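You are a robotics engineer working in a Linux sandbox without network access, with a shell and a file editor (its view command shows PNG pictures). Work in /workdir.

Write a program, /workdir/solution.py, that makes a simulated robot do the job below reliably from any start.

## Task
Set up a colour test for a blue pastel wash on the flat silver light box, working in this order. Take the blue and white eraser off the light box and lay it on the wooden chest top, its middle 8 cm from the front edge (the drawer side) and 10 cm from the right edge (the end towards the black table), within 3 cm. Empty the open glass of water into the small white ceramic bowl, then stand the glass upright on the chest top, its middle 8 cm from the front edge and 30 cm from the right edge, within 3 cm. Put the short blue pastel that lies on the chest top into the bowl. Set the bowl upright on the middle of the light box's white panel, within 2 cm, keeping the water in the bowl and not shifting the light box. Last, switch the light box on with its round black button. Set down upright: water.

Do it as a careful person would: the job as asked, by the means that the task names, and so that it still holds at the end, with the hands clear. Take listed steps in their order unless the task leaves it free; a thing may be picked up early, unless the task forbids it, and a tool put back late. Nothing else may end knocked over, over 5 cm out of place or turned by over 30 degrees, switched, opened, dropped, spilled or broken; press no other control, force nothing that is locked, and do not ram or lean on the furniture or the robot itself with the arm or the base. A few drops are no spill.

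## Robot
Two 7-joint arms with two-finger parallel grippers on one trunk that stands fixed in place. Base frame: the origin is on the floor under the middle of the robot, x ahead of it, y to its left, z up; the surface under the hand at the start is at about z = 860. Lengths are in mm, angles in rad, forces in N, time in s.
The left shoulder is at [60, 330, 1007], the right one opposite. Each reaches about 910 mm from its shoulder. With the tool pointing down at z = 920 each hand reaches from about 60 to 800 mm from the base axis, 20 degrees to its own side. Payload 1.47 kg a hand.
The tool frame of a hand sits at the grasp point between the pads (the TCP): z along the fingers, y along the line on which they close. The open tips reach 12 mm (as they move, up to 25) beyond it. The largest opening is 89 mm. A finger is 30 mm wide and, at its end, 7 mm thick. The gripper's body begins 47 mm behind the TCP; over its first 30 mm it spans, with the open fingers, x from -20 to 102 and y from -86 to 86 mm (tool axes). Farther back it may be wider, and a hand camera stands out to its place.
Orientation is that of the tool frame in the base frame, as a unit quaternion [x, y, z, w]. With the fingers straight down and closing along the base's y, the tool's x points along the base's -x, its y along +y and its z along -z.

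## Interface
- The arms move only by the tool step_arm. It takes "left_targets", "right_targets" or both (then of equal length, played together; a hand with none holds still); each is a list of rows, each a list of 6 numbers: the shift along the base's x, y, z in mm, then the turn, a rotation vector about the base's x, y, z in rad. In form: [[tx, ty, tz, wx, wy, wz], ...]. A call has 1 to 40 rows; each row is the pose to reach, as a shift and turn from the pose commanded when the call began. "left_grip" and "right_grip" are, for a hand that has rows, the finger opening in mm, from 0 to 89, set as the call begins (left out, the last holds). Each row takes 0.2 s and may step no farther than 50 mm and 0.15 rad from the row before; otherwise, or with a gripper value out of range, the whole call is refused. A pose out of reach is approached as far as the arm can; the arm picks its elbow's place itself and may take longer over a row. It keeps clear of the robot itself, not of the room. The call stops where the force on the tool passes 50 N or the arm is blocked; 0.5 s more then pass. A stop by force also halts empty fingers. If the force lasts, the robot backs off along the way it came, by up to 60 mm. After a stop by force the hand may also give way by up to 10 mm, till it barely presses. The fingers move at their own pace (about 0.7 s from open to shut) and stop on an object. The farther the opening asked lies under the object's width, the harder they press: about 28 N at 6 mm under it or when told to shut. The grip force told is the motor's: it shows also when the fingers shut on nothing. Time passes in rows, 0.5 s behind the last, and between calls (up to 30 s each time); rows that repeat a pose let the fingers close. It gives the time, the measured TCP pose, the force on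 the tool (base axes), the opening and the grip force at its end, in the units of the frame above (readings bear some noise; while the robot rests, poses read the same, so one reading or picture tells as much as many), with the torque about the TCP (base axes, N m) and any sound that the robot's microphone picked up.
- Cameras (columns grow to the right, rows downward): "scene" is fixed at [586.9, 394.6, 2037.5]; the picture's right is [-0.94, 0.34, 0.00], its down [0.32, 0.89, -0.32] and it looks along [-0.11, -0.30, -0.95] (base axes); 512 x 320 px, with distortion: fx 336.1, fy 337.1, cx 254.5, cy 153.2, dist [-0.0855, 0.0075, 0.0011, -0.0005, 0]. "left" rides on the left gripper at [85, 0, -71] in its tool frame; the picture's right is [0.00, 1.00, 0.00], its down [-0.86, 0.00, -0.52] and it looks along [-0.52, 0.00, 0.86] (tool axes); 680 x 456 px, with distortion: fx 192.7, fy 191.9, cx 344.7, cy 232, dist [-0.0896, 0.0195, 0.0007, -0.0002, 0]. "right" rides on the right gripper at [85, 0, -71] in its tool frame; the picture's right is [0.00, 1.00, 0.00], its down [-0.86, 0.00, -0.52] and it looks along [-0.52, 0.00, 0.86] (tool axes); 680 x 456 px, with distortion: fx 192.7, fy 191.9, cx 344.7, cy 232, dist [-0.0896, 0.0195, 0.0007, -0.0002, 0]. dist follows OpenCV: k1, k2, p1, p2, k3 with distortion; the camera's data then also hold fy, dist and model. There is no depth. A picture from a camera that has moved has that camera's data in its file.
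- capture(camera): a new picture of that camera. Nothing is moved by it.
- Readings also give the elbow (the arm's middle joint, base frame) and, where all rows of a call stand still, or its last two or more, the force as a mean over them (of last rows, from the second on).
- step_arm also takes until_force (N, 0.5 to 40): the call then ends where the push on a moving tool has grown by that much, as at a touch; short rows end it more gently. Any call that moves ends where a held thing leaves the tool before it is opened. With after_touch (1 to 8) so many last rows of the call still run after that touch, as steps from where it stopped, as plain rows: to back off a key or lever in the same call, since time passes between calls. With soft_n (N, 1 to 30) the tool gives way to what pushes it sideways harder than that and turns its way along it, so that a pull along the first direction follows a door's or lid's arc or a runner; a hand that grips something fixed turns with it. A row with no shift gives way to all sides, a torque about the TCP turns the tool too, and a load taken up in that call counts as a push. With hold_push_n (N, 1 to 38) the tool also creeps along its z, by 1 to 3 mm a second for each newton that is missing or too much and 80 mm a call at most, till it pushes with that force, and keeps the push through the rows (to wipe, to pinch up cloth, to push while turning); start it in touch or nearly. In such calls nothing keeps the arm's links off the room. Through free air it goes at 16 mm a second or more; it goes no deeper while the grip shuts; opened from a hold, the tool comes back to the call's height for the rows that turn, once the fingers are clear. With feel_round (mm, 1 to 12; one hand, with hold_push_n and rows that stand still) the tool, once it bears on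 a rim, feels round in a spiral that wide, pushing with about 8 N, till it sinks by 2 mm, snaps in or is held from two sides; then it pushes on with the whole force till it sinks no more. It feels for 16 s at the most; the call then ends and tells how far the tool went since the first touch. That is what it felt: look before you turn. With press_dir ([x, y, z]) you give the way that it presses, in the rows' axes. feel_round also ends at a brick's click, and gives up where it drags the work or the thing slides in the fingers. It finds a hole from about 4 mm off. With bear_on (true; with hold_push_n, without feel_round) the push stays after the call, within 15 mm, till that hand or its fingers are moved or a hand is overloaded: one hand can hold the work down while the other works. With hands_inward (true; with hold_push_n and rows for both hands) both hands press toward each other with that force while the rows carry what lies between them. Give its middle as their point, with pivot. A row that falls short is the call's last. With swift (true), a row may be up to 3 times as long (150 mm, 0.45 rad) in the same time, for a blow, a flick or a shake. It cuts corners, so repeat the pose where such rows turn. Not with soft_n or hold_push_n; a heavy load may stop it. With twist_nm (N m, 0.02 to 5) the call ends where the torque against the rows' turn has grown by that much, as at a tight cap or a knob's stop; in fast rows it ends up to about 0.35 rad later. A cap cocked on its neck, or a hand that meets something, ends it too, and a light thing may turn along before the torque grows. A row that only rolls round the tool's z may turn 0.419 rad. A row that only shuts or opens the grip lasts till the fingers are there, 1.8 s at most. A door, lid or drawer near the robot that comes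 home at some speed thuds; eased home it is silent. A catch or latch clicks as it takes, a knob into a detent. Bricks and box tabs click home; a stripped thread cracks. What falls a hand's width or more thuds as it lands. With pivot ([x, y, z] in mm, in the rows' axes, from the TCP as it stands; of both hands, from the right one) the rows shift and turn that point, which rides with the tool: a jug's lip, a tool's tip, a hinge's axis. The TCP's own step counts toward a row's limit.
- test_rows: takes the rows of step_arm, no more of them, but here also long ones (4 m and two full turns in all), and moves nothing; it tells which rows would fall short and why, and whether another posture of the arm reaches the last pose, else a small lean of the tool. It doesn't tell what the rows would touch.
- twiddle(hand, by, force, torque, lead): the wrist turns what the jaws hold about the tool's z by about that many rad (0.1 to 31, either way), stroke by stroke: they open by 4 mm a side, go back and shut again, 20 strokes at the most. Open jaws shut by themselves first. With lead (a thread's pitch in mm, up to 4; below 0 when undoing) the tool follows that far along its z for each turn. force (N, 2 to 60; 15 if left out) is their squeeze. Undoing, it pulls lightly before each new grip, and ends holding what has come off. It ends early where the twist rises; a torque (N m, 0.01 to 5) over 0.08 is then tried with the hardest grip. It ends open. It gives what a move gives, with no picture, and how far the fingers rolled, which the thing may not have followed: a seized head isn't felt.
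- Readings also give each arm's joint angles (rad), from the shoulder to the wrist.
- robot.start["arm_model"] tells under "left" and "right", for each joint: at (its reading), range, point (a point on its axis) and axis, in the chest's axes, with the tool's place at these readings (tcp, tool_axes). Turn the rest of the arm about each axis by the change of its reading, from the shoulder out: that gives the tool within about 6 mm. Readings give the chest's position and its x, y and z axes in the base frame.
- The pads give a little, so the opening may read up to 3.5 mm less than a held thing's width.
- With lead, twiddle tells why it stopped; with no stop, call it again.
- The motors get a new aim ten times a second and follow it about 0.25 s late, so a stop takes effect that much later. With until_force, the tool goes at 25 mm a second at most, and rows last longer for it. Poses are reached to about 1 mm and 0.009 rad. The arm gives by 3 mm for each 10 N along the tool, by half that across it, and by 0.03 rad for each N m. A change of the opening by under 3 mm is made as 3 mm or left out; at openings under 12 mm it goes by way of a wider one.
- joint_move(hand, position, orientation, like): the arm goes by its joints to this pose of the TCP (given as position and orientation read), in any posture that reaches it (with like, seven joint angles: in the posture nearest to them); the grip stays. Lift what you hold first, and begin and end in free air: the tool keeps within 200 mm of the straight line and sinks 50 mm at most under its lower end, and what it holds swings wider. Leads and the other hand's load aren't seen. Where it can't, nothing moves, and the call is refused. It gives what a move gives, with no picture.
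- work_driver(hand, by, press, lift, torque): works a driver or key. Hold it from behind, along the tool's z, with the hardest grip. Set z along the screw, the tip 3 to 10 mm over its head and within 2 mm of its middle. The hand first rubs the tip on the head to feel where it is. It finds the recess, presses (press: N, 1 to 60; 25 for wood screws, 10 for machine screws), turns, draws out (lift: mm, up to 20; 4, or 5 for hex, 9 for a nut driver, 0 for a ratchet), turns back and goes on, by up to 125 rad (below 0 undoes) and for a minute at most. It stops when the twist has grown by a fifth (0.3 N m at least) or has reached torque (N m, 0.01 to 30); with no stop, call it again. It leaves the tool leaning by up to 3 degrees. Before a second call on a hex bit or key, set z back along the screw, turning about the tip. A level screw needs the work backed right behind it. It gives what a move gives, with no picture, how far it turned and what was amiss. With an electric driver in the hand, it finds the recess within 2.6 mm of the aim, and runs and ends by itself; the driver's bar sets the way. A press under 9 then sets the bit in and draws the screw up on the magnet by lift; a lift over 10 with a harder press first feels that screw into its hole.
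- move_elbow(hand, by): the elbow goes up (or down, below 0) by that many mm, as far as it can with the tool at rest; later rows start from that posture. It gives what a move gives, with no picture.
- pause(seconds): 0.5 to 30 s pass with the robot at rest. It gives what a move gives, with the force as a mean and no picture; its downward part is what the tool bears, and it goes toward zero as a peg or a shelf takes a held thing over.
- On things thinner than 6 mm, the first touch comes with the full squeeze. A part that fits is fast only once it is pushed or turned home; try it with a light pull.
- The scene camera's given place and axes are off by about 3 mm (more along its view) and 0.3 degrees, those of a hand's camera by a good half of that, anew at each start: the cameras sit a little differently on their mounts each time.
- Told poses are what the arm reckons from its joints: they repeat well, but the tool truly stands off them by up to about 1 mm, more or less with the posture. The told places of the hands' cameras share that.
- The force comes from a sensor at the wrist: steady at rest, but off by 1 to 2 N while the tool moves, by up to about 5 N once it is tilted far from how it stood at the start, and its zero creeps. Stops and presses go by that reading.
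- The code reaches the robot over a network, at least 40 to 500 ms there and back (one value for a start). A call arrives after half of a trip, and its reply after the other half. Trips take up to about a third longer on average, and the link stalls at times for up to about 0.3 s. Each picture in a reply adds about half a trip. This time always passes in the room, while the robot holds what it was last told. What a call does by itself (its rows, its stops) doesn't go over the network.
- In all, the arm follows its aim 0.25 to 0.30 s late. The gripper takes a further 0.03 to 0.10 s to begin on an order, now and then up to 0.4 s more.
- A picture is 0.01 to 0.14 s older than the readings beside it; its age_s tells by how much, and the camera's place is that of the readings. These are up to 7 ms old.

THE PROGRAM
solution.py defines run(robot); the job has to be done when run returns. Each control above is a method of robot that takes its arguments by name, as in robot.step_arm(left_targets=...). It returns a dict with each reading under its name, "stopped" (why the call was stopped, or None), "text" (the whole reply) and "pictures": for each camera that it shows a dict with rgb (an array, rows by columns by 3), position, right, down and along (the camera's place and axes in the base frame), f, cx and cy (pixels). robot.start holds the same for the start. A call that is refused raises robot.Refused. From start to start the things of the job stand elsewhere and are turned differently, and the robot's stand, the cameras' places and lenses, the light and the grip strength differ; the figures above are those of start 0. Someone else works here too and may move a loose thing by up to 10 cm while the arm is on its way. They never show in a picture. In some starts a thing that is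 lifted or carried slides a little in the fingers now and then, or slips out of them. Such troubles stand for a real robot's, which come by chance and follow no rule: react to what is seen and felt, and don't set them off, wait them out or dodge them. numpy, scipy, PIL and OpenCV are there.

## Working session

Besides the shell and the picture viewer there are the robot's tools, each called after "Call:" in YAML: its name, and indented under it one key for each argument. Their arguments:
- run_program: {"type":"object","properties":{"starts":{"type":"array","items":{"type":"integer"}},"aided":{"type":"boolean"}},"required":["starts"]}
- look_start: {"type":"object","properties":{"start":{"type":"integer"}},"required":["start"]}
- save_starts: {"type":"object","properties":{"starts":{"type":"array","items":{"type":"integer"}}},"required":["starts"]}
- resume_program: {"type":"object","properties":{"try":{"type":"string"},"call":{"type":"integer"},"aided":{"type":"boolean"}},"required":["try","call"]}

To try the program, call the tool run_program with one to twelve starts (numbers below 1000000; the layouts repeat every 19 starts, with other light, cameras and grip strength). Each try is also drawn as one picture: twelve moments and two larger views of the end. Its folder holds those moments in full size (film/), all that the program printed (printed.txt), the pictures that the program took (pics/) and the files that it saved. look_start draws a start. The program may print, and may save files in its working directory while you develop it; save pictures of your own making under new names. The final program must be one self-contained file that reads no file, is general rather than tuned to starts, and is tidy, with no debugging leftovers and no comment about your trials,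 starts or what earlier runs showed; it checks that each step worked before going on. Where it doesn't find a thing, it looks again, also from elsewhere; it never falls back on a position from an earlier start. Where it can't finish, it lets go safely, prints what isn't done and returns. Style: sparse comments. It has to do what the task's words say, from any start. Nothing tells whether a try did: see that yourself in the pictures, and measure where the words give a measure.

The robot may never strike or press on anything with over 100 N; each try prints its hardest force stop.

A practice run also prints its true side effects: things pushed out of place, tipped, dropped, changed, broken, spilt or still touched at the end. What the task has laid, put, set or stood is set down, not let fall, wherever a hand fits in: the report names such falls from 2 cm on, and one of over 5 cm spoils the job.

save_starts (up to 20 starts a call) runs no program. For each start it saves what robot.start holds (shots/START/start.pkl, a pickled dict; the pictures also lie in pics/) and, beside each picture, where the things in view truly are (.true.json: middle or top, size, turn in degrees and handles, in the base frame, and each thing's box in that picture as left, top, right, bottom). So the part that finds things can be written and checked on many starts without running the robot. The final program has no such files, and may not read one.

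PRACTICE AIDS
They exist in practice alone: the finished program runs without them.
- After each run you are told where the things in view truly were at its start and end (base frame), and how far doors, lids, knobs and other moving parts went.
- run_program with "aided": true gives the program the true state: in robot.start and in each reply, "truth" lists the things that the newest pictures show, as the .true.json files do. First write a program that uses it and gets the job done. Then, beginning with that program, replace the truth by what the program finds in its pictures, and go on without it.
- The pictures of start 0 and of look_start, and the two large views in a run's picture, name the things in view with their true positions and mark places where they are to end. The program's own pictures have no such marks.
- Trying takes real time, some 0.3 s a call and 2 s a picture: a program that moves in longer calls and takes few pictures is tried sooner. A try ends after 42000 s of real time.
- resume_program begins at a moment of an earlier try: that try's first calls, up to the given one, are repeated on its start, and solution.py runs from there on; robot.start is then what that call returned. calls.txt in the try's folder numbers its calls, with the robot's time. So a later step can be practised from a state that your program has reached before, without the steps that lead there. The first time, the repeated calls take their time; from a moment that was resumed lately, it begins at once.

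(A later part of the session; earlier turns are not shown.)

```bash
cd /workdir && ls && ls runs | tail -30 && wc -l src/*.py dev/*.py && cat dev/mv0.txt | tail -30 && cat dev/mv1.txt | tail -30
```

```text
build.sh
dev
pics
runs
shots
solution.py
src
start0
002_start0
003_start0
004_start0
005_start0
006_start0
007_start1
007_start2
007_start3
008_start11
008_start12
008_start13
008_start15
008_start16
008_start17
008_start4
008_start5
008_start6
008_start7
008_start8
008_start9
009_start0
009_start10
009_start11
009_start12
009_start14
009_start18
   117 src/1_head.py
   263 src/2_arm.py
   291 src/3_eyes.py
   131 src/4_plan.py
   359 src/5_job.py
    39 dev/base.py
    16 dev/cam.py
     7 dev/data.py
    22 dev/eyes_truth.py
    62 dev/hooks.py
    13 dev/inhand.py
   360 dev/job_old.py
    42 dev/kin.py
    64 dev/mock.py
    11 dev/mont.py
     4 dev/moved.py
    52 dev/plantest.py
    17 dev/stats.py
    26 dev/t_cal.py
    28 dev/t_close.py
    21 dev/t_err.py
    17 dev/t_held.py
    16 dev/t_held2.py
    23 dev/t_ring.py
    19 dev/t_survey.py
     7 dev/truth.py
    16 dev/vis.py
  2043 total
8 84 ok 23s n98 take:l2.2/w22,42,0.0 MOVED eraser to [146. 636.] take:l2.2/w22,42,0.0 set:l2.1/z46 take:r0.4/w74,89,1.0 brin:r0.3/z46,78 set:r0.3/z46 take:l2.0/w14,34,0.4 brin:l1.5/z46 take:l1.7/w5,26,0.3 set:l1.7/z46 reac:l0.0 the eraser is no longer where it was.
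10 86 ok 28s n98 take:l2.2/w22,42,0.0 set:l2.1/z46 take:r0.4/w74,89,1.0 MOVED glass to [332. 326.] take:r0.4/w74,89,1.0 brin:r0.4/z46,78 set:r0.1/z46 take:r7.0/w14,26,0.2 brin:r3.5/z46 take:l1.8/w5,26,0.3 set:l1.8/z46 reac:l0.0 the glass is no longer where it was.
12 88 ok 24s n99 take:l2.2/w22,42,0.0 set:l2.1/z46 take:r0.4/w74,89,1.0 brin:r0.3/z46,78 set:r0.1/z46 take:r1.9/w14,34,0.2 MOVED pastel to [107. 238.] take:l10.0/w14,26,0.6 brin:l4.5/z46 take:l1.7/w5,26,0.3 set:l1.7/z46 reac:l0.0 the pastel is no longer where it was.
14 90 ok 13s n98 take:l2.2/w22,42,0.0 set:l2.1/z46 take:r0.4/w74,89,1.0 brin:r0.4/z46,78 set:r0.1/z46 take:r5.4/w29,49,0.2 MOVED pastel to [ 29. 382.] take:r5.4/w29,49,0.2 brin:r3.0/z46 take:l1.8/w5,26,0.3 set:l1.7/z46 reac:l0.0 the pastel is no longer where it was.
16 92 ok 12s n92 take:l3.7/w22,42,0.2 set:l3.6/z46 take:l0.4/w74,89,1.0 brin:l0.3/z46,78 MOVED bowl to [181. 134.] brin:l1.8/z46,78 set:l0.1/z46 take:r4.8/w14,34,0.6 brin:r3.3/z46 take:l1.8/w5,26,0.3 set:l1.8/z46 reac:l0.0 
18 94 ok 26s n99 take:l3.1/w22,42,0.0 MOVED eraser to [118. 580.] take:l3.7/w22,42,0.2 set:l3.6/z46 take:r0.4/w74,89,1.0 brin:r0.3/z46,78 set:r0.3/z46 take:r1.8/w14,34,0.2 brin:r1.6/z46 take:l1.8/w5,26,0.3 set:l1.8/z46 reac:l0.0 the eraser is no longer where it was.
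1 96 ok 14s n96 take:l2.3/w22,42,0.0 set:l2.2/z46 take:r0.6/w74,89,1.0 MOVED glass to [318. 352.] take:l1.5/w74,89,1.0 brin:l1.2/z46,78 set:l2.2/z86 take:l2.6/w14,34,0.2 brin:l1.9/z46 take:l1.8/w5,26,0.3 set:l1.7/z46 reac:l0.0 the glass is no longer where it was.
3 98 ok 41s n98 take:l2.4/w22,42,0.0 set:l2.3/z46 take:r0.5/w74,89,1.0 brin:r0.5/z46,78 set:r0.2/z46 take:r1.5/w14,34,0.2 MOVED pastel to [147. 363.] take:r4.9/w14,34,0.6 brin:r3.0/z46 take:l1.8/w5,26,0.3 set:l1.7/z46 reac:l0.0 the pastel is no longer where it was.
5 100 ok 13s n99 take:l2.2/w22,42,0.0 set:l2.1/z46 take:r3.8/w74,89,1.0 brin:r3.8/z46,78 set:r0.2/z46 take:l1.8/w14,34,0.2 MOVED pastel to [328. 328.] take:r1.7/w14,34,0.2 brin:r1.5/z46 take:l1.8/w5,26,0.3 set:l1.7/z46 reac:r0.1 the pastel is no longer where it was.
7 102 ok 23s n93 take:l3.9/w22,42,0.0 set:l3.9/z86 take:l1.8/w74,89,1.0 brin:l1.7/z46,78 MOVED bowl to [259. 204.] brin:l1.7/z46,78 set:l0.1/z46 take:r1.8/w14,34,0.2 brin:r1.7/z46 take:l1.8/w5,26,0.3 set:l1.7/z46 reac:r0.0 
9 104 ok 23s n99 take:l4.2/w22,42,0.0 MOVED eraser to [260. 640.] take:l4.1/w22,42,0.0 set:l4.0/z86 take:r0.4/w74,89,1.0 brin:r0.3/z46,78 set:r0.2/z46 take:r1.8/w14,34,0.2 brin:r1.6/z46 take:l1.7/w5,26,0.3 set:l1.7/z46 reac:l0.0 the eraser is no longer where it was.
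11 106 ok 43s n98 take:l2.5/w22,42,0.0 set:l2.5/z46 take:l1.9/w74,89,1.0 MOVED glass to [306. 308.] take:r1.8/w74,89,1.0 brin:r1.7/z46,78 set:r1.2/z46 take:r5.0/w29,49,0.2 brin:r2.6/z46 take:l1.8/w5,26,0.3 set:l1.8/z46 reac:l0.0 the glass is no longer where it was.
13 108 ok 13s n98 take:l3.4/w22,42,0.2 set:l3.2/z46 take:r2.7/w74,89,1.0 brin:r1.8/z46,78 set:r0.2/z46 take:l2.0/w14,34,0.2 MOVED pastel to [333. 317.] take:r4.3/w29,49,0.4 brin:r2.3/z46 take:l1.9/w5,26,0.3 set:l1.9/z46 reac:l0.0 the pastel is no longer where it was.
15 110 ok 13s n98 take:l2.3/w22,42,0.0 set:l2.2/z46 take:r0.8/w74,89,1.0 brin:r0.6/z46,78 set:r0.1/z46 take:r2.9/w14,34,0.2 MOVED pastel to [198. 362.] take:r3.3/w14,34,0.2 brin:r2.2/z46 take:l1.7/w5,26,0.3 set:l1.7/z46 reac:r0.1 the pastel is no longer where it was.
17 112 ok 13s n91 take:l2.4/w22,42,0.0 set:l2.4/z46 take:r0.6/w74,89,1.0 brin:r0.7/z46,78 MOVED bowl to [167.  71.] brin:r0.3/z46,78 set:r0.2/z46 take:l2.1/w14,34,0.4 brin:l1.5/z46 take:l1.9/w5,26,0.3 set:l1.8/z46 reac:l0.0 
0 114 ok 23s n98 take:l2.5/w22,42,0.0 MOVED eraser to [212. 638.] take:l2.5/w22,42,0.0 set:l2.4/z46 take:r0.6/w74,89,1.0 brin:r0.7/z46,78 set:r0.3/z46 take:l1.6/w14,34,0.2 brin:l1.4/z46 take:l1.7/w5,26,0.3 set:l1.7/z46 reac:l0.0 the eraser is no longer where it was.
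2 116 ok 59s n99 take:l2.2/w22,42,0.0 set:l2.1/z46 take:r0.6/w74,89,1.0 MOVED glass to [274. 339.] take:r0.5/w74,89,1.0 brin:r0.4/z46,78 set:r0.2/z46 take:r1.6/w14,34,0.0 brin:r1.6/z46 take:l1.7/w5,26,0.3 set:l1.6/z46 reac:l0.0 the glass is no longer where it was.
4 118 ok 21s n98 take:l2.2/w22,42,0.0 set:l2.1/z46 take:r0.5/w74,89,1.0 brin:r0.4/z46,78 set:r0.2/z46 take:l1.6/w14,34,0.2 MOVED pastel to [ 98. 189.] take:l2.1/w14,34,0.2 brin:l1.7/z46 take:l1.9/w5,26,0.3 set:l1.8/z46 reac:r0.0 the pastel is no longer where it was.
6 120 ok 26s n98 take:l2.2/w22,42,0.0 set:l2.1/z46 take:r1.8/w74,89,1.0 brin:r1.8/z46,78 set:r0.2/z46 take:r1.9/w14,34,0.2 MOVED pastel to [128. 216.] take:r1.7/w14,34,0.2 brin:r1.5/z46 take:l1.8/w5,26,0.3 set:l1.7/z46 reac:l0.0 the pastel is no longer where it was.
8 122 ok 22s n93 take:l2.2/w22,42,0.0 set:l2.1/z46 take:r0.4/w74,89,1.0 brin:r0.3/z46,78 MOVED bowl to [175. 131.] brin:r0.3/z46,78 set:r0.2/z46 take:l2.0/w14,34,0.4 brin:l1.5/z46 take:l1.8/w5,26,0.3 set:l1.8/z46 reac:l0.0 
10 124 ok 18s n98 take:l2.2/w22,42,0.0 MOVED eraser to [171. 640.] take:l2.2/w22,42,0.0 set:l2.1/z46 take:r0.4/w74,89,1.0 brin:r0.4/z46,78 set:r0.1/z46 take:r7.0/w14,26,0.2 brin:r3.7/z46 take:l1.8/w5,26,0.3 set:l1.8/z46 reac:l0.0 the eraser is no longer where it was.
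12 126 ok 29s n99 take:l2.2/w22,42,0.0 set:l2.1/z46 take:r0.4/w74,89,1.0 MOVED glass to [382. 344.] take:r0.6/w74,89,1.0 brin:r0.5/z46,78 set:r0.3/z46 take:r1.9/w14,34,0.2 brin:r1.7/z46 take:l1.7/w5,26,0.3 set:l1.7/z46 reac:l0.0 the glass is no longer where it was.
14 128 ok 14s n98 take:l2.2/w22,42,0.0 set:l2.1/z46 take:r0.4/w74,89,1.0 brin:r0.4/z46,78 set:r0.2/z46 take:r5.0/w29,49,0.2 MOVED pastel to [118. 339.] take:l6.3/w14,34,0.6 brin:l4.0/z46 take:l1.8/w5,26,0.3 set:l1.8/z46 reac:l0.0 the pastel is no longer where it was.
16 130 ok 11s n97 take:l3.6/w22,42,0.2 set:l3.5/z46 take:l0.4/w74,89,1.0 brin:l0.3/z46,78 set:l0.3/z46 take:r4.7/w14,34,0.6 MOVED pastel to [279. 313.] take:r1.9/w14,34,0.2 brin:r1.7/z46 take:l1.9/w5,26,0.3 set:l1.9/z46 reac:l0.0 the pastel is no longer where it was.
18 132 ok 29s n93 take:l3.5/w22,42,0.2 set:l3.4/z46 take:r0.4/w74,89,1.0 brin:r0.3/z46,78 MOVED bowl to [258.  90.] brin:r2.0/z46,78 set:r0.2/z46 take:r2.0/w14,34,0.2 brin:r1.7/z46 take:l2.3/w5,26,0.3 set:l2.1/z46 reac:l0.0 
1 134 ok 13s n98 take:l2.3/w22,42,0.0 MOVED eraser to [173. 562.] take:l2.3/w22,42,0.0 set:l2.2/z46 take:r0.7/w74,89,1.0 brin:r0.7/z46,78 set:r3.2/z46 take:l2.8/w14,34,0.4 brin:l1.9/z46 take:l1.8/w5,26,0.3 set:l1.7/z46 reac:l0.0 the eraser is no longer where it was.
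3 136 ok 80s n98 take:l2.4/w22,42,0.0 set:l2.3/z46 take:r0.4/w74,89,1.0 MOVED glass to [ 52. 301.] take:r0.4/w74,89,1.0 brin:r0.3/z46,78 set:r0.2/z46 take:r1.5/w14,34,0.2 brin:r1.4/z46 take:l1.8/w5,26,0.3 set:l1.7/z46 reac:l0.0 the glass is no longer where it was.
5 138 ok 14s n99 take:l2.2/w22,42,0.0 set:l2.1/z46 take:r3.9/w74,89,1.0 brin:r3.8/z46,78 set:r0.1/z46 take:l1.8/w14,34,0.2 MOVED pastel to [205. 350.] take:l1.8/w14,34,0.2 brin:l1.6/z46 take:l1.8/w5,26,0.3 set:l1.7/z46 reac:r0.1 the pastel is no longer where it was.
7 140 ok 26s n103 take:l3.9/w22,42,0.0 set:l3.9/z86 take:l1.8/w74,89,1.0 brin:l1.7/z46,78 set:l0.2/z46 take:l2.0/w14,34,0.2 MOVED pastel to [130. 280.] take:l8.2/w14,26,0.6 brin:l4.1/z46 take:l1.8/w5,26,0.3 set:l1.8/z46 reac:r0.0 the pastel is no longer where it was. found no clear way to take the pastel.
9 142 ok 17s n92 take:l4.0/w22,42,0.2 set:l3.9/z46 take:r0.4/w74,89,1.0 brin:r0.3/z46,78 MOVED bowl to [217.  79.] brin:r0.3/z46,78 set:r0.2/z46 take:r1.7/w14,34,0.2 brin:r1.5/z46 take:r1.9/w5,26,0.3 set:r1.8/z46 reac:l0.0 
13 89 ok 15s n96 take:l3.5/w22,42,0.2 MOVED eraser to [108. 580.] take:l3.7/w22,42,0.2 set:l3.5/z46 take:r1.9/w74,89,1.0 brin:r1.2/z46,78 set:r0.3/z46 take:r1.8/w14,34,0.0 brin:r1.5/z46 take:l1.9/w5,26,0.3 set:l1.9/z46 reac:l0.0 the eraser is no longer where it was.
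15 91 ok 14s n99 take:l2.3/w22,42,0.0 set:l2.2/z46 take:r0.6/w74,89,1.0 MOVED glass to [405. 379.] take:r2.2/w74,89,1.0 brin:r2.3/z46,78 set:r0.3/z46 take:r2.9/w14,34,0.0 brin:r2.1/z46 take:l1.7/w5,26,0.3 set:l1.7/z46 reac:r0.1 the glass is no longer where it was.
17 93 ok 22s n97 take:l2.3/w22,42,0.0 set:l2.3/z46 take:r1.5/w74,89,1.0 brin:r1.0/z46,78 set:r0.2/z46 take:l2.5/w14,34,0.4 MOVED pastel to [406. 330.] take:l2.0/w14,34,0.4 brin:l1.5/z46 take:l1.9/w5,26,0.3 set:l1.8/z46 reac:l0.0 the pastel is no longer where it was.
0 95 ok 23s n97 take:l2.4/w22,42,0.0 set:l2.3/z46 take:r0.7/w74,89,1.0 brin:r0.6/z46,78 set:r0.2/z46 take:l1.6/w14,34,0.2 MOVED pastel to [350. 374.] take:l2.6/w14,34,0.2 brin:l1.9/z46 take:l1.7/w5,26,0.3 set:l1.7/z46 reac:l0.0 the pastel is no longer where it was.
2 97 ok 25s n91 take:l2.2/w22,42,0.0 set:l2.1/z46 take:r0.8/w74,89,1.0 brin:r0.6/z46,78 set:r0.1/z46 take:r1.6/w14,34,0.0 brin:r1.5/z46 take:l1.7/w5,26,0.3 set:l1.7/z46 reac:l0.0 
4 99 ok 20s n97 take:l2.2/w22,42,0.0 MOVED eraser to [245. 621.] take:l2.2/w22,42,0.0 set:l2.1/z46 take:r0.5/w74,89,1.0 brin:r0.5/z46,78 set:r0.2/z46 take:l1.6/w14,34,0.2 brin:l1.5/z46 take:r1.9/w5,26,0.3 set:r1.9/z46 reac:r0.0 the eraser is no longer where it was.
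6 101 ok 43s n98 take:l2.2/w22,42,0.0 set:l2.1/z46 take:r1.8/w74,89,1.0 MOVED glass to [294. 338.] take:r1.1/w74,89,1.0 brin:r1.0/z46,78 set:r0.1/z46 take:r2.2/w14,34,0.4 brin:r1.5/z46 take:l1.8/w5,26,0.3 set:l1.7/z46 reac:l0.0 the glass is no longer where it was.
8 103 ok 24s n98 take:l2.2/w22,42,0.0 set:l2.1/z46 take:r0.4/w74,89,1.0 brin:r0.3/z46,78 set:r0.1/z46 take:l2.1/w14,34,0.4 MOVED pastel to [410. 360.] take:l4.0/w14,34,0.4 brin:l1.9/z46 take:l1.7/w5,26,0.3 set:l1.7/z46 reac:l0.0 the pastel is no longer where it was.
10 105 ok 19s n98 take:l2.2/w22,42,0.0 set:l2.1/z46 take:r0.4/w74,89,1.0 brin:r0.4/z46,78 set:r0.3/z46 take:r7.2/w14,34,0.2 MOVED pastel to [110. 341.] take:l5.9/w29,49,0.4 brin:l3.1/z46 take:l1.8/w5,26,0.3 set:l1.8/z46 reac:l0.0 the pastel is no longer where it was.
12 107 ok 18s n93 take:l2.2/w22,42,0.0 set:l2.1/z46 take:r0.4/w74,89,1.0 brin:r0.3/z46,78 MOVED bowl to [218.  80.] brin:r0.3/z46,78 set:r0.2/z46 take:r1.7/w14,34,0.2 brin:r1.5/z46 take:r1.8/w5,26,0.3 set:r1.8/z46 reac:l0.0 
14 109 ok 13s n98 take:l2.2/w22,42,0.0 MOVED eraser to [197. 566.] take:l2.2/w22,42,0.0 set:l2.1/z46 take:r0.4/w74,89,1.0 brin:r0.4/z46,78 set:r0.1/z46 take:r5.6/w29,49,0.2 brin:r2.9/z46 take:l1.8/w5,26,0.3 set:l1.7/z46 reac:l0.0 the eraser is no longer where it was.
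16 111 ok 12s n99 take:l3.6/w22,42,0.2 set:l3.4/z46 take:l0.4/w74,89,1.0 MOVED glass to [343. 333.] take:r0.4/w74,89,1.0 brin:r0.4/z46,78 set:r0.2/z46 LIMIT park/survey miss 0.162 J[3 6] take:r4.8/w14,34,0.6 brin:r3.1/z46 take:l1.9/w5,26,0.3 set:l1.9/z46 reac:l0.0 the glass is no longer where it was.
18 113 ok 31s n99 take:l3.2/w22,42,0.2 set:l3.1/z46 take:r0.4/w74,89,1.0 brin:r0.3/z46,78 set:r0.2/z46 take:r1.9/w14,34,0.2 MOVED pastel to [ 94. 217.] take:r4.3/w29,49,0.4 brin:r2.3/z46 take:l1.8/w5,26,0.3 set:l1.7/z46 reac:l0.0 the pastel is no longer where it was.
1 115 ok 14s n98 take:l2.3/w22,42,0.0 set:l2.2/z46 take:r0.6/w74,89,1.0 brin:r0.5/z46,78 set:r3.2/z46 take:l3.0/w14,34,0.4 MOVED pastel to [170. 353.] take:r2.2/w14,34,0.2 brin:r2.0/z46 take:l1.8/w5,26,0.3 set:l1.8/z46 reac:l0.0 the pastel is no longer where it was.
3 117 ok 41s n93 take:l2.4/w22,42,0.0 set:l2.3/z46 take:r0.4/w74,89,1.0 brin:r0.4/z46,78 MOVED bowl to [190.  71.] brin:r0.9/z46,78 set:r0.2/z46 take:r1.5/w14,34,0.2 brin:r1.4/z46 take:l1.7/w5,26,0.3 set:l1.7/z46 reac:l0.0 
5 119 ok 21s n99 take:l2.2/w22,42,0.0 MOVED eraser to [253. 684.] take:l2.2/w22,42,0.0 set:l2.2/z46 take:l3.5/w74,89,1.0 brin:l3.4/z86,78 set:l0.2/z46 take:r1.8/w14,34,0.0 brin:r1.8/z46 take:l1.7/w5,26,0.3 set:l1.7/z46 reac:r0.1 the eraser is no longer where it was.
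7 121 ok 31s n99 take:l3.9/w22,42,0.0 set:l3.9/z86 take:l1.8/w74,89,1.0 MOVED glass to [106. 265.] take:l1.8/w74,89,1.0 brin:l1.7/z46,78 set:l0.2/z46 take:r2.0/w14,34,0.2 brin:r1.9/z46 take:l1.8/w5,26,0.3 set:l1.8/z46 reac:r0.0 the glass is no longer where it was.
9 123 ok 19s n98 take:l3.9/w22,42,0.2 set:l3.7/z46 take:r0.4/w74,89,1.0 brin:r0.3/z46,78 set:r0.2/z46 take:r1.8/w14,34,0.2 MOVED pastel to [ 80. 226.] take:l2.3/w14,34,0.4 brin:l2.0/z46 take:r1.9/w5,26,0.3 set:r1.8/z46 reac:l0.0 the pastel is no longer where it was.
11 125 ok 34s n98 take:l2.6/w22,42,0.0 set:l2.5/z46 take:l1.9/w74,89,1.0 brin:l1.8/z46,78 set:l0.3/z46 take:r5.0/w29,49,0.2 MOVED pastel to [110. 236.] take:r7.2/w14,34,0.6 brin:r4.3/z46 take:r2.0/w5,26,0.3 set:r1.9/z46 reac:l0.0 the pastel is no longer where it was.
13 127 ok 11s n92 take:l3.6/w22,42,0.2 set:l3.4/z46 take:r1.5/w74,89,1.0 brin:r1.0/z46,78 MOVED bowl to [200. 167.] brin:r0.3/z46,78 set:r0.1/z46 take:r1.8/w14,34,0.0 brin:r1.5/z46 take:l1.7/w5,26,0.3 set:l1.7/z46 reac:l0.0 
15 129 ok 15s n98 take:l2.3/w22,42,0.0 MOVED eraser to [220. 705.] take:l2.3/w22,42,0.0 set:l2.2/z46 take:r1.0/w74,89,1.0 brin:r0.7/z46,78 set:r0.2/z46 take:r2.7/w14,34,0.0 brin:r2.1/z46 take:l1.7/w5,26,0.3 set:l1.7/z46 reac:r0.1 the eraser is no longer where it was.
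17 131 ok 26s n97 take:l2.4/w22,42,0.0 set:l2.4/z46 take:r1.0/w74,89,1.0 MOVED glass to [248. 254.] take:r0.4/w74,89,1.0 brin:r0.4/z46,78 set:r0.2/z46 take:l2.2/w14,34,0.4 brin:l1.6/z46 take:l1.8/w5,26,0.3 set:l1.7/z46 reac:l0.0 the glass is no longer where it was.
0 133 ok 23s n98 take:l2.5/w22,42,0.0 set:l2.4/z46 take:r0.6/w74,89,1.0 brin:r0.7/z46,78 set:r0.1/z46 take:l1.6/w14,34,0.2 MOVED pastel to [332. 373.] take:l2.2/w14,34,0.2 brin:l1.8/z46 take:l1.7/w5,26,0.3 set:l1.7/z46 reac:l0.0 the pastel is no longer where it was.
2 135 ok 28s n99 take:l2.2/w22,42,0.0 set:l2.1/z46 take:r0.6/w74,89,1.0 brin:r0.5/z46,78 set:r0.2/z46 take:r1.6/w14,34,0.0 MOVED pastel to [230. 176.] take:r1.6/w14,34,0.2 brin:r1.4/z46 take:l1.7/w5,26,0.3 set:l1.6/z46 reac:l0.0 the pastel is no longer where it was.
4 137 ok 21s n92 take:l2.2/w22,42,0.0 set:l2.1/z46 take:r0.6/w74,89,1.0 brin:r0.6/z46,78 MOVED bowl to [264. 143.] brin:r1.9/z46,78 set:r0.1/z46 take:l1.7/w14,34,0.2 brin:l1.5/z46 take:l1.9/w5,26,0.3 set:l1.8/z46 reac:r0.0 
6 139 ok 24s n98 take:l2.2/w22,42,0.0 MOVED eraser to [232. 631.] take:l2.3/w22,42,0.0 set:l2.2/z46 take:r1.8/w74,89,1.0 brin:r1.5/z46,78 set:r0.3/z46 take:r2.1/w14,34,0.4 brin:r1.6/z46 take:l1.8/w5,26,0.3 set:l1.7/z46 reac:l0.0 the eraser is no longer where it was.
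8 141 ok 24s n98 take:l2.2/w22,42,0.0 set:l2.1/z46 take:r0.4/w74,89,1.0 MOVED glass to [300. 282.] take:r0.4/w74,89,1.0 brin:r0.3/z46,78 set:r0.3/z46 take:l2.0/w14,34,0.4 brin:l1.5/z46 take:l1.7/w5,26,0.3 set:l1.7/z46 reac:l0.0 the glass is no longer where it was.
10 143 ok 19s n98 take:l2.2/w22,42,0.0 set:l2.1/z46 take:r0.4/w74,89,1.0 brin:r0.3/z46,78 set:r0.2/z46 take:r11.6/w14,26,0.2 MOVED pastel to [194. 345.] take:r1.8/w14,34,0.2 brin:r1.6/z46 take:l1.8/w5,26,0.3 set:l1.8/z46 reac:l0.0 the pastel is no longer where it was.
12 145 ok 19s n99 take:l2.2/w22,42,0.0 set:l2.1/z46 take:r0.4/w74,89,1.0 brin:r0.3/z46,78 set:r0.2/z46 take:r2.0/w14,34,0.2 MOVED pastel to [121. 223.] take:l2.5/w14,34,0.4 brin:l1.8/z46 take:l1.7/w5,26,0.3 set:l1.7/z46 reac:l0.0 the pastel is no longer where it was.
14 147 ok 11s n91 take:l2.2/w22,42,0.0 set:l2.1/z46 take:r0.4/w74,89,1.0 brin:r0.4/z46,78 MOVED bowl to [265. 195.] brin:r4.8/z86,16 set:r2.4/z88 take:r5.1/w29,49,0.2 brin:r2.9/z46 take:l1.8/w5,26,0.3 set:l1.8/z46 reac:l0.0 
```

```bash
cd /workdir && cat src/1_head.py src/2_arm.py
```

```text
"""Colour test for a blue pastel wash: eraser off, water and pastel into the bowl, bowl on, light on.

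Lengths are in mm, angles in rad. Poses are 4 x 4 matrices in the base frame.
"""
from collections import Counter, namedtuple
from contextlib import suppress
from itertools import product

import cv2
import numpy as np
from scipy.ndimage import binary_fill_holes, distance_transform_edt
from scipy.spatial.transform import Rotation, Slerp

TOP = 860.0
BOX_SIZE, BOX_HEIGHT = np.array([320.0, 420.0]), 22.0
GLASS_RADIUS, GLASS_HEIGHT = 37.0, 100.0
BOWL_RADIUS, BOWL_HEIGHT, BOWL_FLOOR, BOWL_FLARE = 59.0, 46.0, 7.0, 0.3
SIZE = {"eraser": (62.0, 22.0, 12.0), "pastel": (29.0, 13.5, 13.0)}
FROM_EDGES = {"eraser": (80.0, 100.0), "glass": (80.0, 300.0)}
PANEL_MIDDLE = (9.0, 0.0, 0.0)
WITHIN = {"eraser": 23.0, "glass": 23.0, "pastel": 42.0, "bowl": 13.0}
ROOM_FOR = {"eraser": {"pastel": 75.0, "bowl": 105.0}, "glass": {"pastel": 115.0, "bowl": 125.0}}
WIDE_OPEN, STANDOFF, CARRY_HEIGHT = 89.0, 70.0, 46.0
READY_TILT, POUR_TILT = np.radians(40), np.radians(106)
# Rounds of viewpoints, measured from the chest top's front and right edges.
STATIONS = (((60, 400), (265, 300), (70, 130)), ((200, 110), (130, 260), (330, 440)), ((20, 270), (190, 470), (330, 220)))
UP = np.array([0.0, 0.0, 1.0])

Plan = namedtuple("Plan", "cost arm path joints choice")
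Grip = namedtuple("Grip", "name arm pose joints hold width")
Pour = namedtuple("Pour", "azimuth lip sweep short high low")
Step = namedtuple("Step", "words needs holds act")
Post = namedtuple("Post", "x y radius top bore", defaults=[-1000.0])


class Trouble(Exception):
    """An attempt at a step has to be given up."""


# ---------------------------------------------------------------- geometry

def shift(*xyz):
    pose = np.eye(4)
    pose[:3, 3] = np.hstack(xyz)
    return pose


def turn(axis, angle):
    i, j = {"x": (1, 2), "y": (2, 0), "z": (0, 1)}[axis]
    pose = np.eye(4)
    pose[i, i] = pose[j, j] = np.cos(angle)
    pose[j, i], pose[i, j] = np.sin(angle), -np.sin(angle)
    return pose


def place(pose):
    return pose[..., :3, 3]


def yaw_of(pose):
    return np.arctan2(pose[1, 0], pose[0, 0])


def apply(pose, points):
    return np.asarray(points, float) @ np.swapaxes(pose[..., :3, :3], -1, -2) + place(pose)[..., None, :]


def apart(a, b):
    return np.linalg.norm(place(a)[:2] - place(b)[:2])


def raised(pose, by):
    return shift(0, 0, by) @ pose


def at_least(pose, z):
    return raised(pose, max(0.0, z - pose[2, 3]))


def wrap(angle):
    return (angle + np.pi) % (2 * np.pi) - np.pi


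def compass(count):
    return np.arange(count) * 2 * np.pi / count


def ring(radius, z, count):
    return np.c_[radius * np.cos(compass(count)), radius * np.sin(compass(count)), np.full(count, z)]


def pointing(azimuth, lean, roll=0.0):
    """Fingers down and leaning towards the azimuth; unrolled, the camera is on that side."""
    return turn("z", azimuth) @ turn("y", -lean) @ turn("x", np.pi) @ turn("z", roll)


def resample(poses, at):
    knots = np.arange(len(poses))
    out = np.tile(np.eye(4), (len(at), 1, 1))
    out[:, :3, :3] = Slerp(knots, Rotation.from_matrix(poses[:, :3, :3]))(at).as_matrix()
    out[:, :3, 3] = np.transpose([np.interp(at, knots, column) for column in place(poses).T])
    return out


def lengths(poses, step, angle):
    """Way gone at each pose, counted in steps of that shift or turn."""
    turns = Rotation.from_matrix(poses[:, :3, :3])
    parts = np.maximum(np.linalg.norm(np.diff(place(poses), axis=0), axis=1) / step,
                       (turns[1:] * turns[:-1].inv()).magnitude() / angle)
    return np.r_[0, np.cumsum(parts + 1e-6)]


def through(*poses):
    poses = np.array(poses)
    counts = np.ceil(np.diff(lengths(poses, 20, 0.14))).astype(int)
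    return resample(poses, np.hstack([0] + [k + np.arange(1, n + 1) / n for k, n in enumerate(counts)]))


# ---------------------------------------------------------------- arms

def tip_reach(opening):
    """How far the finger tips stand beyond the TCP; the linkage swings them out as they shut."""
    return np.sqrt(55.0 ** 2 - (opening / 2 - 8.2) ** 2) - 29.3


def finger_balls(opening):
    y, z = opening / 2, tip_reach(opening)
    one = [(x, y + 3.5, z - 3.5, 3.5) for x in (-11.5, 0, 11.5)]
    one += [(x, y + 6, z - back, 7) for x in (-9, 9) for back in (17, 32)]
    return np.vstack([one, np.multiply(one, (1, -1, 1, 1))])


def body_balls(opening):
    y, z = opening / 2, tip_reach(opening)
    side = [(0, y + 18, z - 55, 13), (0, y + 32, z - 78, 11), (0, 31, -69, 24), (0, 22, -100, 31)]
    middle = [(0, 0, -69, 23), (0, 0, -135, 42), (0, 0, -175, 45), (0, 0, -215, 47), (0, 0, -255, 52),
              (-42, 0, -101, 27), (92, 0, -82, 21), (62, 0, -108, 12)]
    return np.vstack([side, np.multiply(side, (1, -1, 1, 1)), middle])


class Arm:
    """One arm's kinematics and moves. `state` holds the robot's latest readings."""

    def __init__(self, robot, side, state):
        self.robot, self.side, self.state = robot, side, state
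        model = robot.start["arm_model"][side]
        trunk = shift(robot.start["chest position"])
        trunk[:3, :3] = np.transpose(robot.start["chest axes"])
        self.zero, self.limits = np.array(model["at"]), np.array(model["range"])
        self.points = apply(trunk, model["point"])
        self.axes = np.array(model["axis"]) @ trunk[:3, :3].T
        self.tool = shift(model["tcp"])
        self.tool[:3, :3] = np.transpose(model["tool_axes"])
        self.tool = trunk @ self.tool
        self.shoulder = self.points[0]
        # The elbow is neither folded nor stretched, and the wrist stays off its straight, singular posture.
        self.limits[3], self.limits[5] = (0.55, 2.9), (0.22, 2.7)

    def read(self, name):
        return np.array(self.state[f"{self.side}_{name}"], float)

    @property
    def pose(self):
        pose = shift(self.read("position"))
        pose[:3, :3] = Rotation.from_quat(self.read("orientation")).as_matrix()
        return pose

    @property
    def joints(self):
        return self.read("joint angles")

    @property
    def opening(self):
        return float(self.read("gripper_width"))

    def bearing(self, pose):
        x, y, _ = place(pose) - self.shoulder
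        return np.arctan2(y, x)

    def chain(self, joints):
        """Tool poses, joint places and joint axes for a batch of postures."""
        frame = np.tile(np.eye(4), (len(joints), 1, 1))
        link, points, axes = frame.copy(), [], []
        for point, axis, angle in zip(self.points, self.axes, (joints - self.zero).T):
            points.append(frame[:, :3, :3] @ point + place(frame))
            axes.append(frame[:, :3, :3] @ axis)
            link[:, :3, :3] = Rotation.from_rotvec(angle[:, None] * axis).as_matrix()
            link[:, :3, 3] = point - link[:, :3, :3] @ point
            frame = frame @ link
        return frame @ self.tool, np.stack(points, 1), np.stack(axes, 1)

    def follow(self, joints, paths):
        """Postures and joint places along a batch of paths, by least joint motion as the robot does it."""
        joints = np.tile(joints, (len(paths), 1))
        postures, places, misses = [], [], []
        for goal in paths.swapaxes(0, 1):
            for _ in range(3):
                tool, points, axes = self.chain(joints)
                error = np.c_[(place(goal) - place(tool)) / 1000,
                              Rotation.from_matrix(goal[:, :3, :3] @ tool[:, :3, :3].swapaxes(1, 2)).as_rotvec()]
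                rates = np.dstack([np.cross(axes, place(tool)[:, None] - points) / 1000, axes])
                square = rates.swapaxes(1, 2) @ rates + 1e-5 * np.eye(6)
                joints = joints + np.clip((rates @ np.linalg.solve(square, error[..., None]))[..., 0], -0.3, 0.3)
            postures.append(joints)
            places.append(points)
            misses.append(np.linalg.norm(error, axis=1))
        return np.stack(postures, 1), np.stack(places, 1), np.max(misses, axis=0)

    @staticmethod
    def link_balls(places):
        shoulder, elbow, wrist = places[..., 0, :], places[..., 3, :], places[..., 5, :]
        centres = [wrist + (elbow - wrist) * part for part in (0, 0.2, 0.4, 0.6, 0.8, 1)]
        centres += [elbow + (shoulder - elbow) * part for part in (0.33, 0.67, 1)]
        return np.stack(centres, -2), np.array([62, 55, 55, 60, 70, 75, 70, 70, 70.0])

    def balls(self):
        """The whole arm as it stands, as balls (x, y, z, radius)."""
        knuckles = [(0, side * (self.opening / 2 + 13), tip_reach(self.opening) - 44, 13) for side in (-1, 1)]
        hand = np.vstack([finger_balls(self.opening), body_balls(self.opening), knuckles]) + (0, 0, 0, 2)
        centres, radii = self.link_balls(self.chain(self.joints[None])[1][0])
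        return np.vstack([np.c_[apply(self.pose, hand[:, :3]), hand[:, 3]], np.c_[centres, radii]])

    def swing(self, start, end):
        """A free way between two poses that winds the wrist in the direction it has room for."""
        leans, twists = [], []
        for pose in (start, end):
            axis = np.cross(-UP, pose[:3, 2])
            lean = axis * np.arccos(np.clip(-pose[2, 2], -1, 1)) / max(np.linalg.norm(axis), 1e-9)
            twist = yaw_of(Rotation.from_rotvec(-lean).as_matrix() @ pose[:3, :3])
            leans.append(lean)
            twists.append(self.bearing(pose) + wrap(twist - self.bearing(pose)))
        way = []
        for part in np.linspace(0, 1, 5):
            pose = shift(place(start) + part * (place(end) - place(start)))
            pose[:3, :3] = Rotation.from_rotvec(leans[0] + part * (leans[1] - leans[0])).as_matrix()
            way.append(pose @ pointing(twists[0] + part * (twists[1] - twists[0]), 0))
        return way

    def send(self, rows, grip=None, **options):
        """Plays rows; returns why they were cut short, or None."""
        options[f"{self.side}_targets"] = np.asarray(rows, float).tolist()
        if grip is not None:
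            options[f"{self.side}_grip"] = float(np.clip(grip, 0, WIDE_OPEN))
        reply = self.robot.step_arm(**options)
        self.state.update(reply)
        return reply["stopped"] or ("out of reach" if "out of reach" in reply["text"] else None)

    def rows_to(self, poses):
        now = self.pose
        return np.c_[place(poses) - place(now), Rotation.from_matrix(poses[:, :3, :3] @ now[:3, :3].T).as_rotvec()]

    def play(self, poses, step=35.0, angle=0.11, **options):
        """Goes through the poses with a soft start and end; returns why it was cut short, or None."""
        poses = np.array([self.pose, *poses])
        gone = lengths(poses, step, angle)
        calls = int(np.ceil(gone[-1] / 36))
        count = int(np.ceil(gone[-1] / calls)) + 3
        pace = np.minimum(np.minimum(np.arange(1, count + 1), np.arange(count, 0, -1)), 4)
        for call in range(calls):
            at = np.interp((call + np.cumsum(pace) / pace.sum()) * gone[-1] / calls, gone, np.arange(len(poses)))
            stop = self.send(self.rows_to(resample(poses, at)), **options)
            if stop:
                return stop
        return None

    def feel(self, way, force, step=2.0):
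        """Goes straight on until it touches something; returns why it stopped, or None."""
        count = int(np.clip(np.ceil(np.linalg.norm(way) / step), 1, 40))
        return self.send(np.outer(np.arange(1, count + 1) / count, np.r_[way, 0, 0, 0]), until_force=force)

    def grip(self, opening):
        self.send(np.zeros((3, 6)), grip=opening)
        return self.opening

    def load(self, seconds=1.0):
        self.state.update(self.robot.pause(seconds=seconds))
        return -self.read("mean force")[2]

    def can_follow(self, path):
        picks = np.unique(np.linspace(0, len(path) - 1, 24).round().astype(int))
        reply = self.robot.test_rows(**{f"{self.side}_targets": self.rows_to(path[picks]).tolist()})
        return "fall short" not in reply["text"]


# ---------------------------------------------------------------- planning

def cheapest(plans):
    return sorted(plans, key=lambda plan: plan.cost)


class Room:
    """What is known of the things' poses, and how far a move keeps from them."""

    def __init__(self):
        self.things, self.bystanders = {}, []
        self.chest_size = None

    def on_chest(self, depth, width):
        """Pose on the chest top, measured from its front and right edges."""
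        return self.things["chest"] @ shift(depth, width, 0)

    @property
    def middle(self):
        return self.on_chest(*self.chest_size / 2)

    def floor(self, points):
        """Height of what lies under each point: the light box, the chest top, or 0 beside the chest."""
        def over(pose, size):
            return (abs(apply(np.linalg.inv(pose), points)[..., :2]) < size / 2).all(-1)

        return TOP * over(self.middle, self.chest_size) + BOX_HEIGHT * over(self.things["box"], BOX_SIZE)

    def moving_with(self, name):
        """The thing's name and that of what lies in it."""
        filled = name == "bowl" and {"bowl", "pastel"} <= self.things.keys()
        return [name] + ["pastel"] * int(filled and apart(self.things["bowl"], self.things["pastel"]) < WITHIN["pastel"])

    def move(self, name, pose):
        for rider in self.moving_with(name)[1:]:
            self.things[rider] = shift(place(pose) - place(self.things[name])) @ self.things[rider]
        self.things[name] = pose

    def posts(self, ignore=()):
        """Everything that stands about, as upright cylinders."""
        shapes = {"glass": [(0, GLASS_RADIUS, GLASS_HEIGHT)], "bowl": [(0, BOWL_RADIUS + 1, BOWL_HEIGHT, 45)],
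                  "eraser": [(x, 14, 12) for x in (-20, 0, 20)], "pastel": [(x, 8, 13) for x in (-7, 7)]}
        posts = list(self.bystanders)
        for name in shapes.keys() & self.things.keys() - set(ignore):
            for along, radius, height, *bore in shapes[name]:
                x, y, z = place(self.things[name] @ shift(along, 0, height))
                posts.append(Post(x, y, radius, z, *bore))
        return posts

    def gaps(self, centres, radii, ignore=()):
        """For each obstacle, the gap to the nearest of the balls."""
        def outside(aside, above):
            far = np.hypot(np.maximum(aside, 0), np.maximum(above, 0))
            return far + np.minimum(np.maximum(aside, above), 0)

        x, y, z = np.moveaxis(centres, -1, 0)
        for post in self.posts(ignore):
            off = np.hypot(x - post.x, y - post.y)
            yield (outside(np.maximum(off - post.radius, post.bore - off), z - post.top) - radii).min(-1)
        if "box" in self.things and "box" not in ignore:
            local = apply(np.linalg.inv(self.things["box"]), centres)
            yield (outside((np.abs(local[..., :2]) - BOX_SIZE / 2).max(-1), local[..., 2]) - radii).min(-1)

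    def surround_gaps(self, centres, radii):
        """Gaps to the top, to the walls behind and left of the chest, and to the table on its right."""
        yield (centres[..., 2] - TOP - radii).min(-1)
        if "chest" in self.things:
            depth, width, _ = np.moveaxis(apply(np.linalg.inv(self.things["chest"]), centres), -1, 0)
            yield (self.chest_size[0] - depth - radii).min(-1)
            yield (self.chest_size[1] + 45 - width - radii).min(-1)
            yield (np.maximum(width + 190, 130 - depth) - radii).min(-1)

    def rank(self, arm, options, opening, joints=None, load=None, ignore=()):
        """The feasible ones of the options (extra cost, path, choice) as plans, best first."""
        longest = max(len(path) for _, path, _ in options)
        paths = np.array([path[np.minimum(np.arange(longest), len(path) - 1)] for _, path, _ in options])
        postures, places, miss = arm.follow(arm.joints if joints is None else joints, paths)
        slack = np.minimum(postures - arm.limits[:, 0], arm.limits[:, 1] - postures)
        fine = (miss < 0.004) & (slack.min(1) > np.minimum(slack[:, 0] - 0.05, 0)).all(1)
        cost = np.array([extra for extra, _, _ in options]) + (np.clip(1 - slack.min(1) / 0.4, 0, 2) ** 2).sum(1)
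        cost += 0.02 * np.linalg.norm(np.diff(postures, axis=1), axis=2).sum(1)
        kept = np.flatnonzero(fine)
        if not len(kept):
            return []

        body = body_balls(opening)
        front = np.vstack([finger_balls(opening)] + ([] if load is None else [load]))
        links, link_radii = arm.link_balls(places[kept])
        centres, radii = np.concatenate([apply(paths[kept], body[:, :3]), links], 2), np.r_[body[:, 3], link_radii]
        gaps = np.array([*self.gaps(centres, radii, ignore), *self.surround_gaps(centres, radii),
                         *self.gaps(apply(paths[kept], front[:, :3]), front[:, 3], ignore)])
        clear = (gaps.min(2) > np.minimum(gaps[:, :, 0] - 1, 2)).all(0)
        close = np.clip(1 - gaps / 25, 0, 2) ** 2
        cost[kept] += (2 * close.max(2) + 2 * close.mean(2)).sum(0)
        return cheapest(Plan(cost[k], arm, options[k][1], postures[k, -1], options[k][2]) for k in kept[clear])
```

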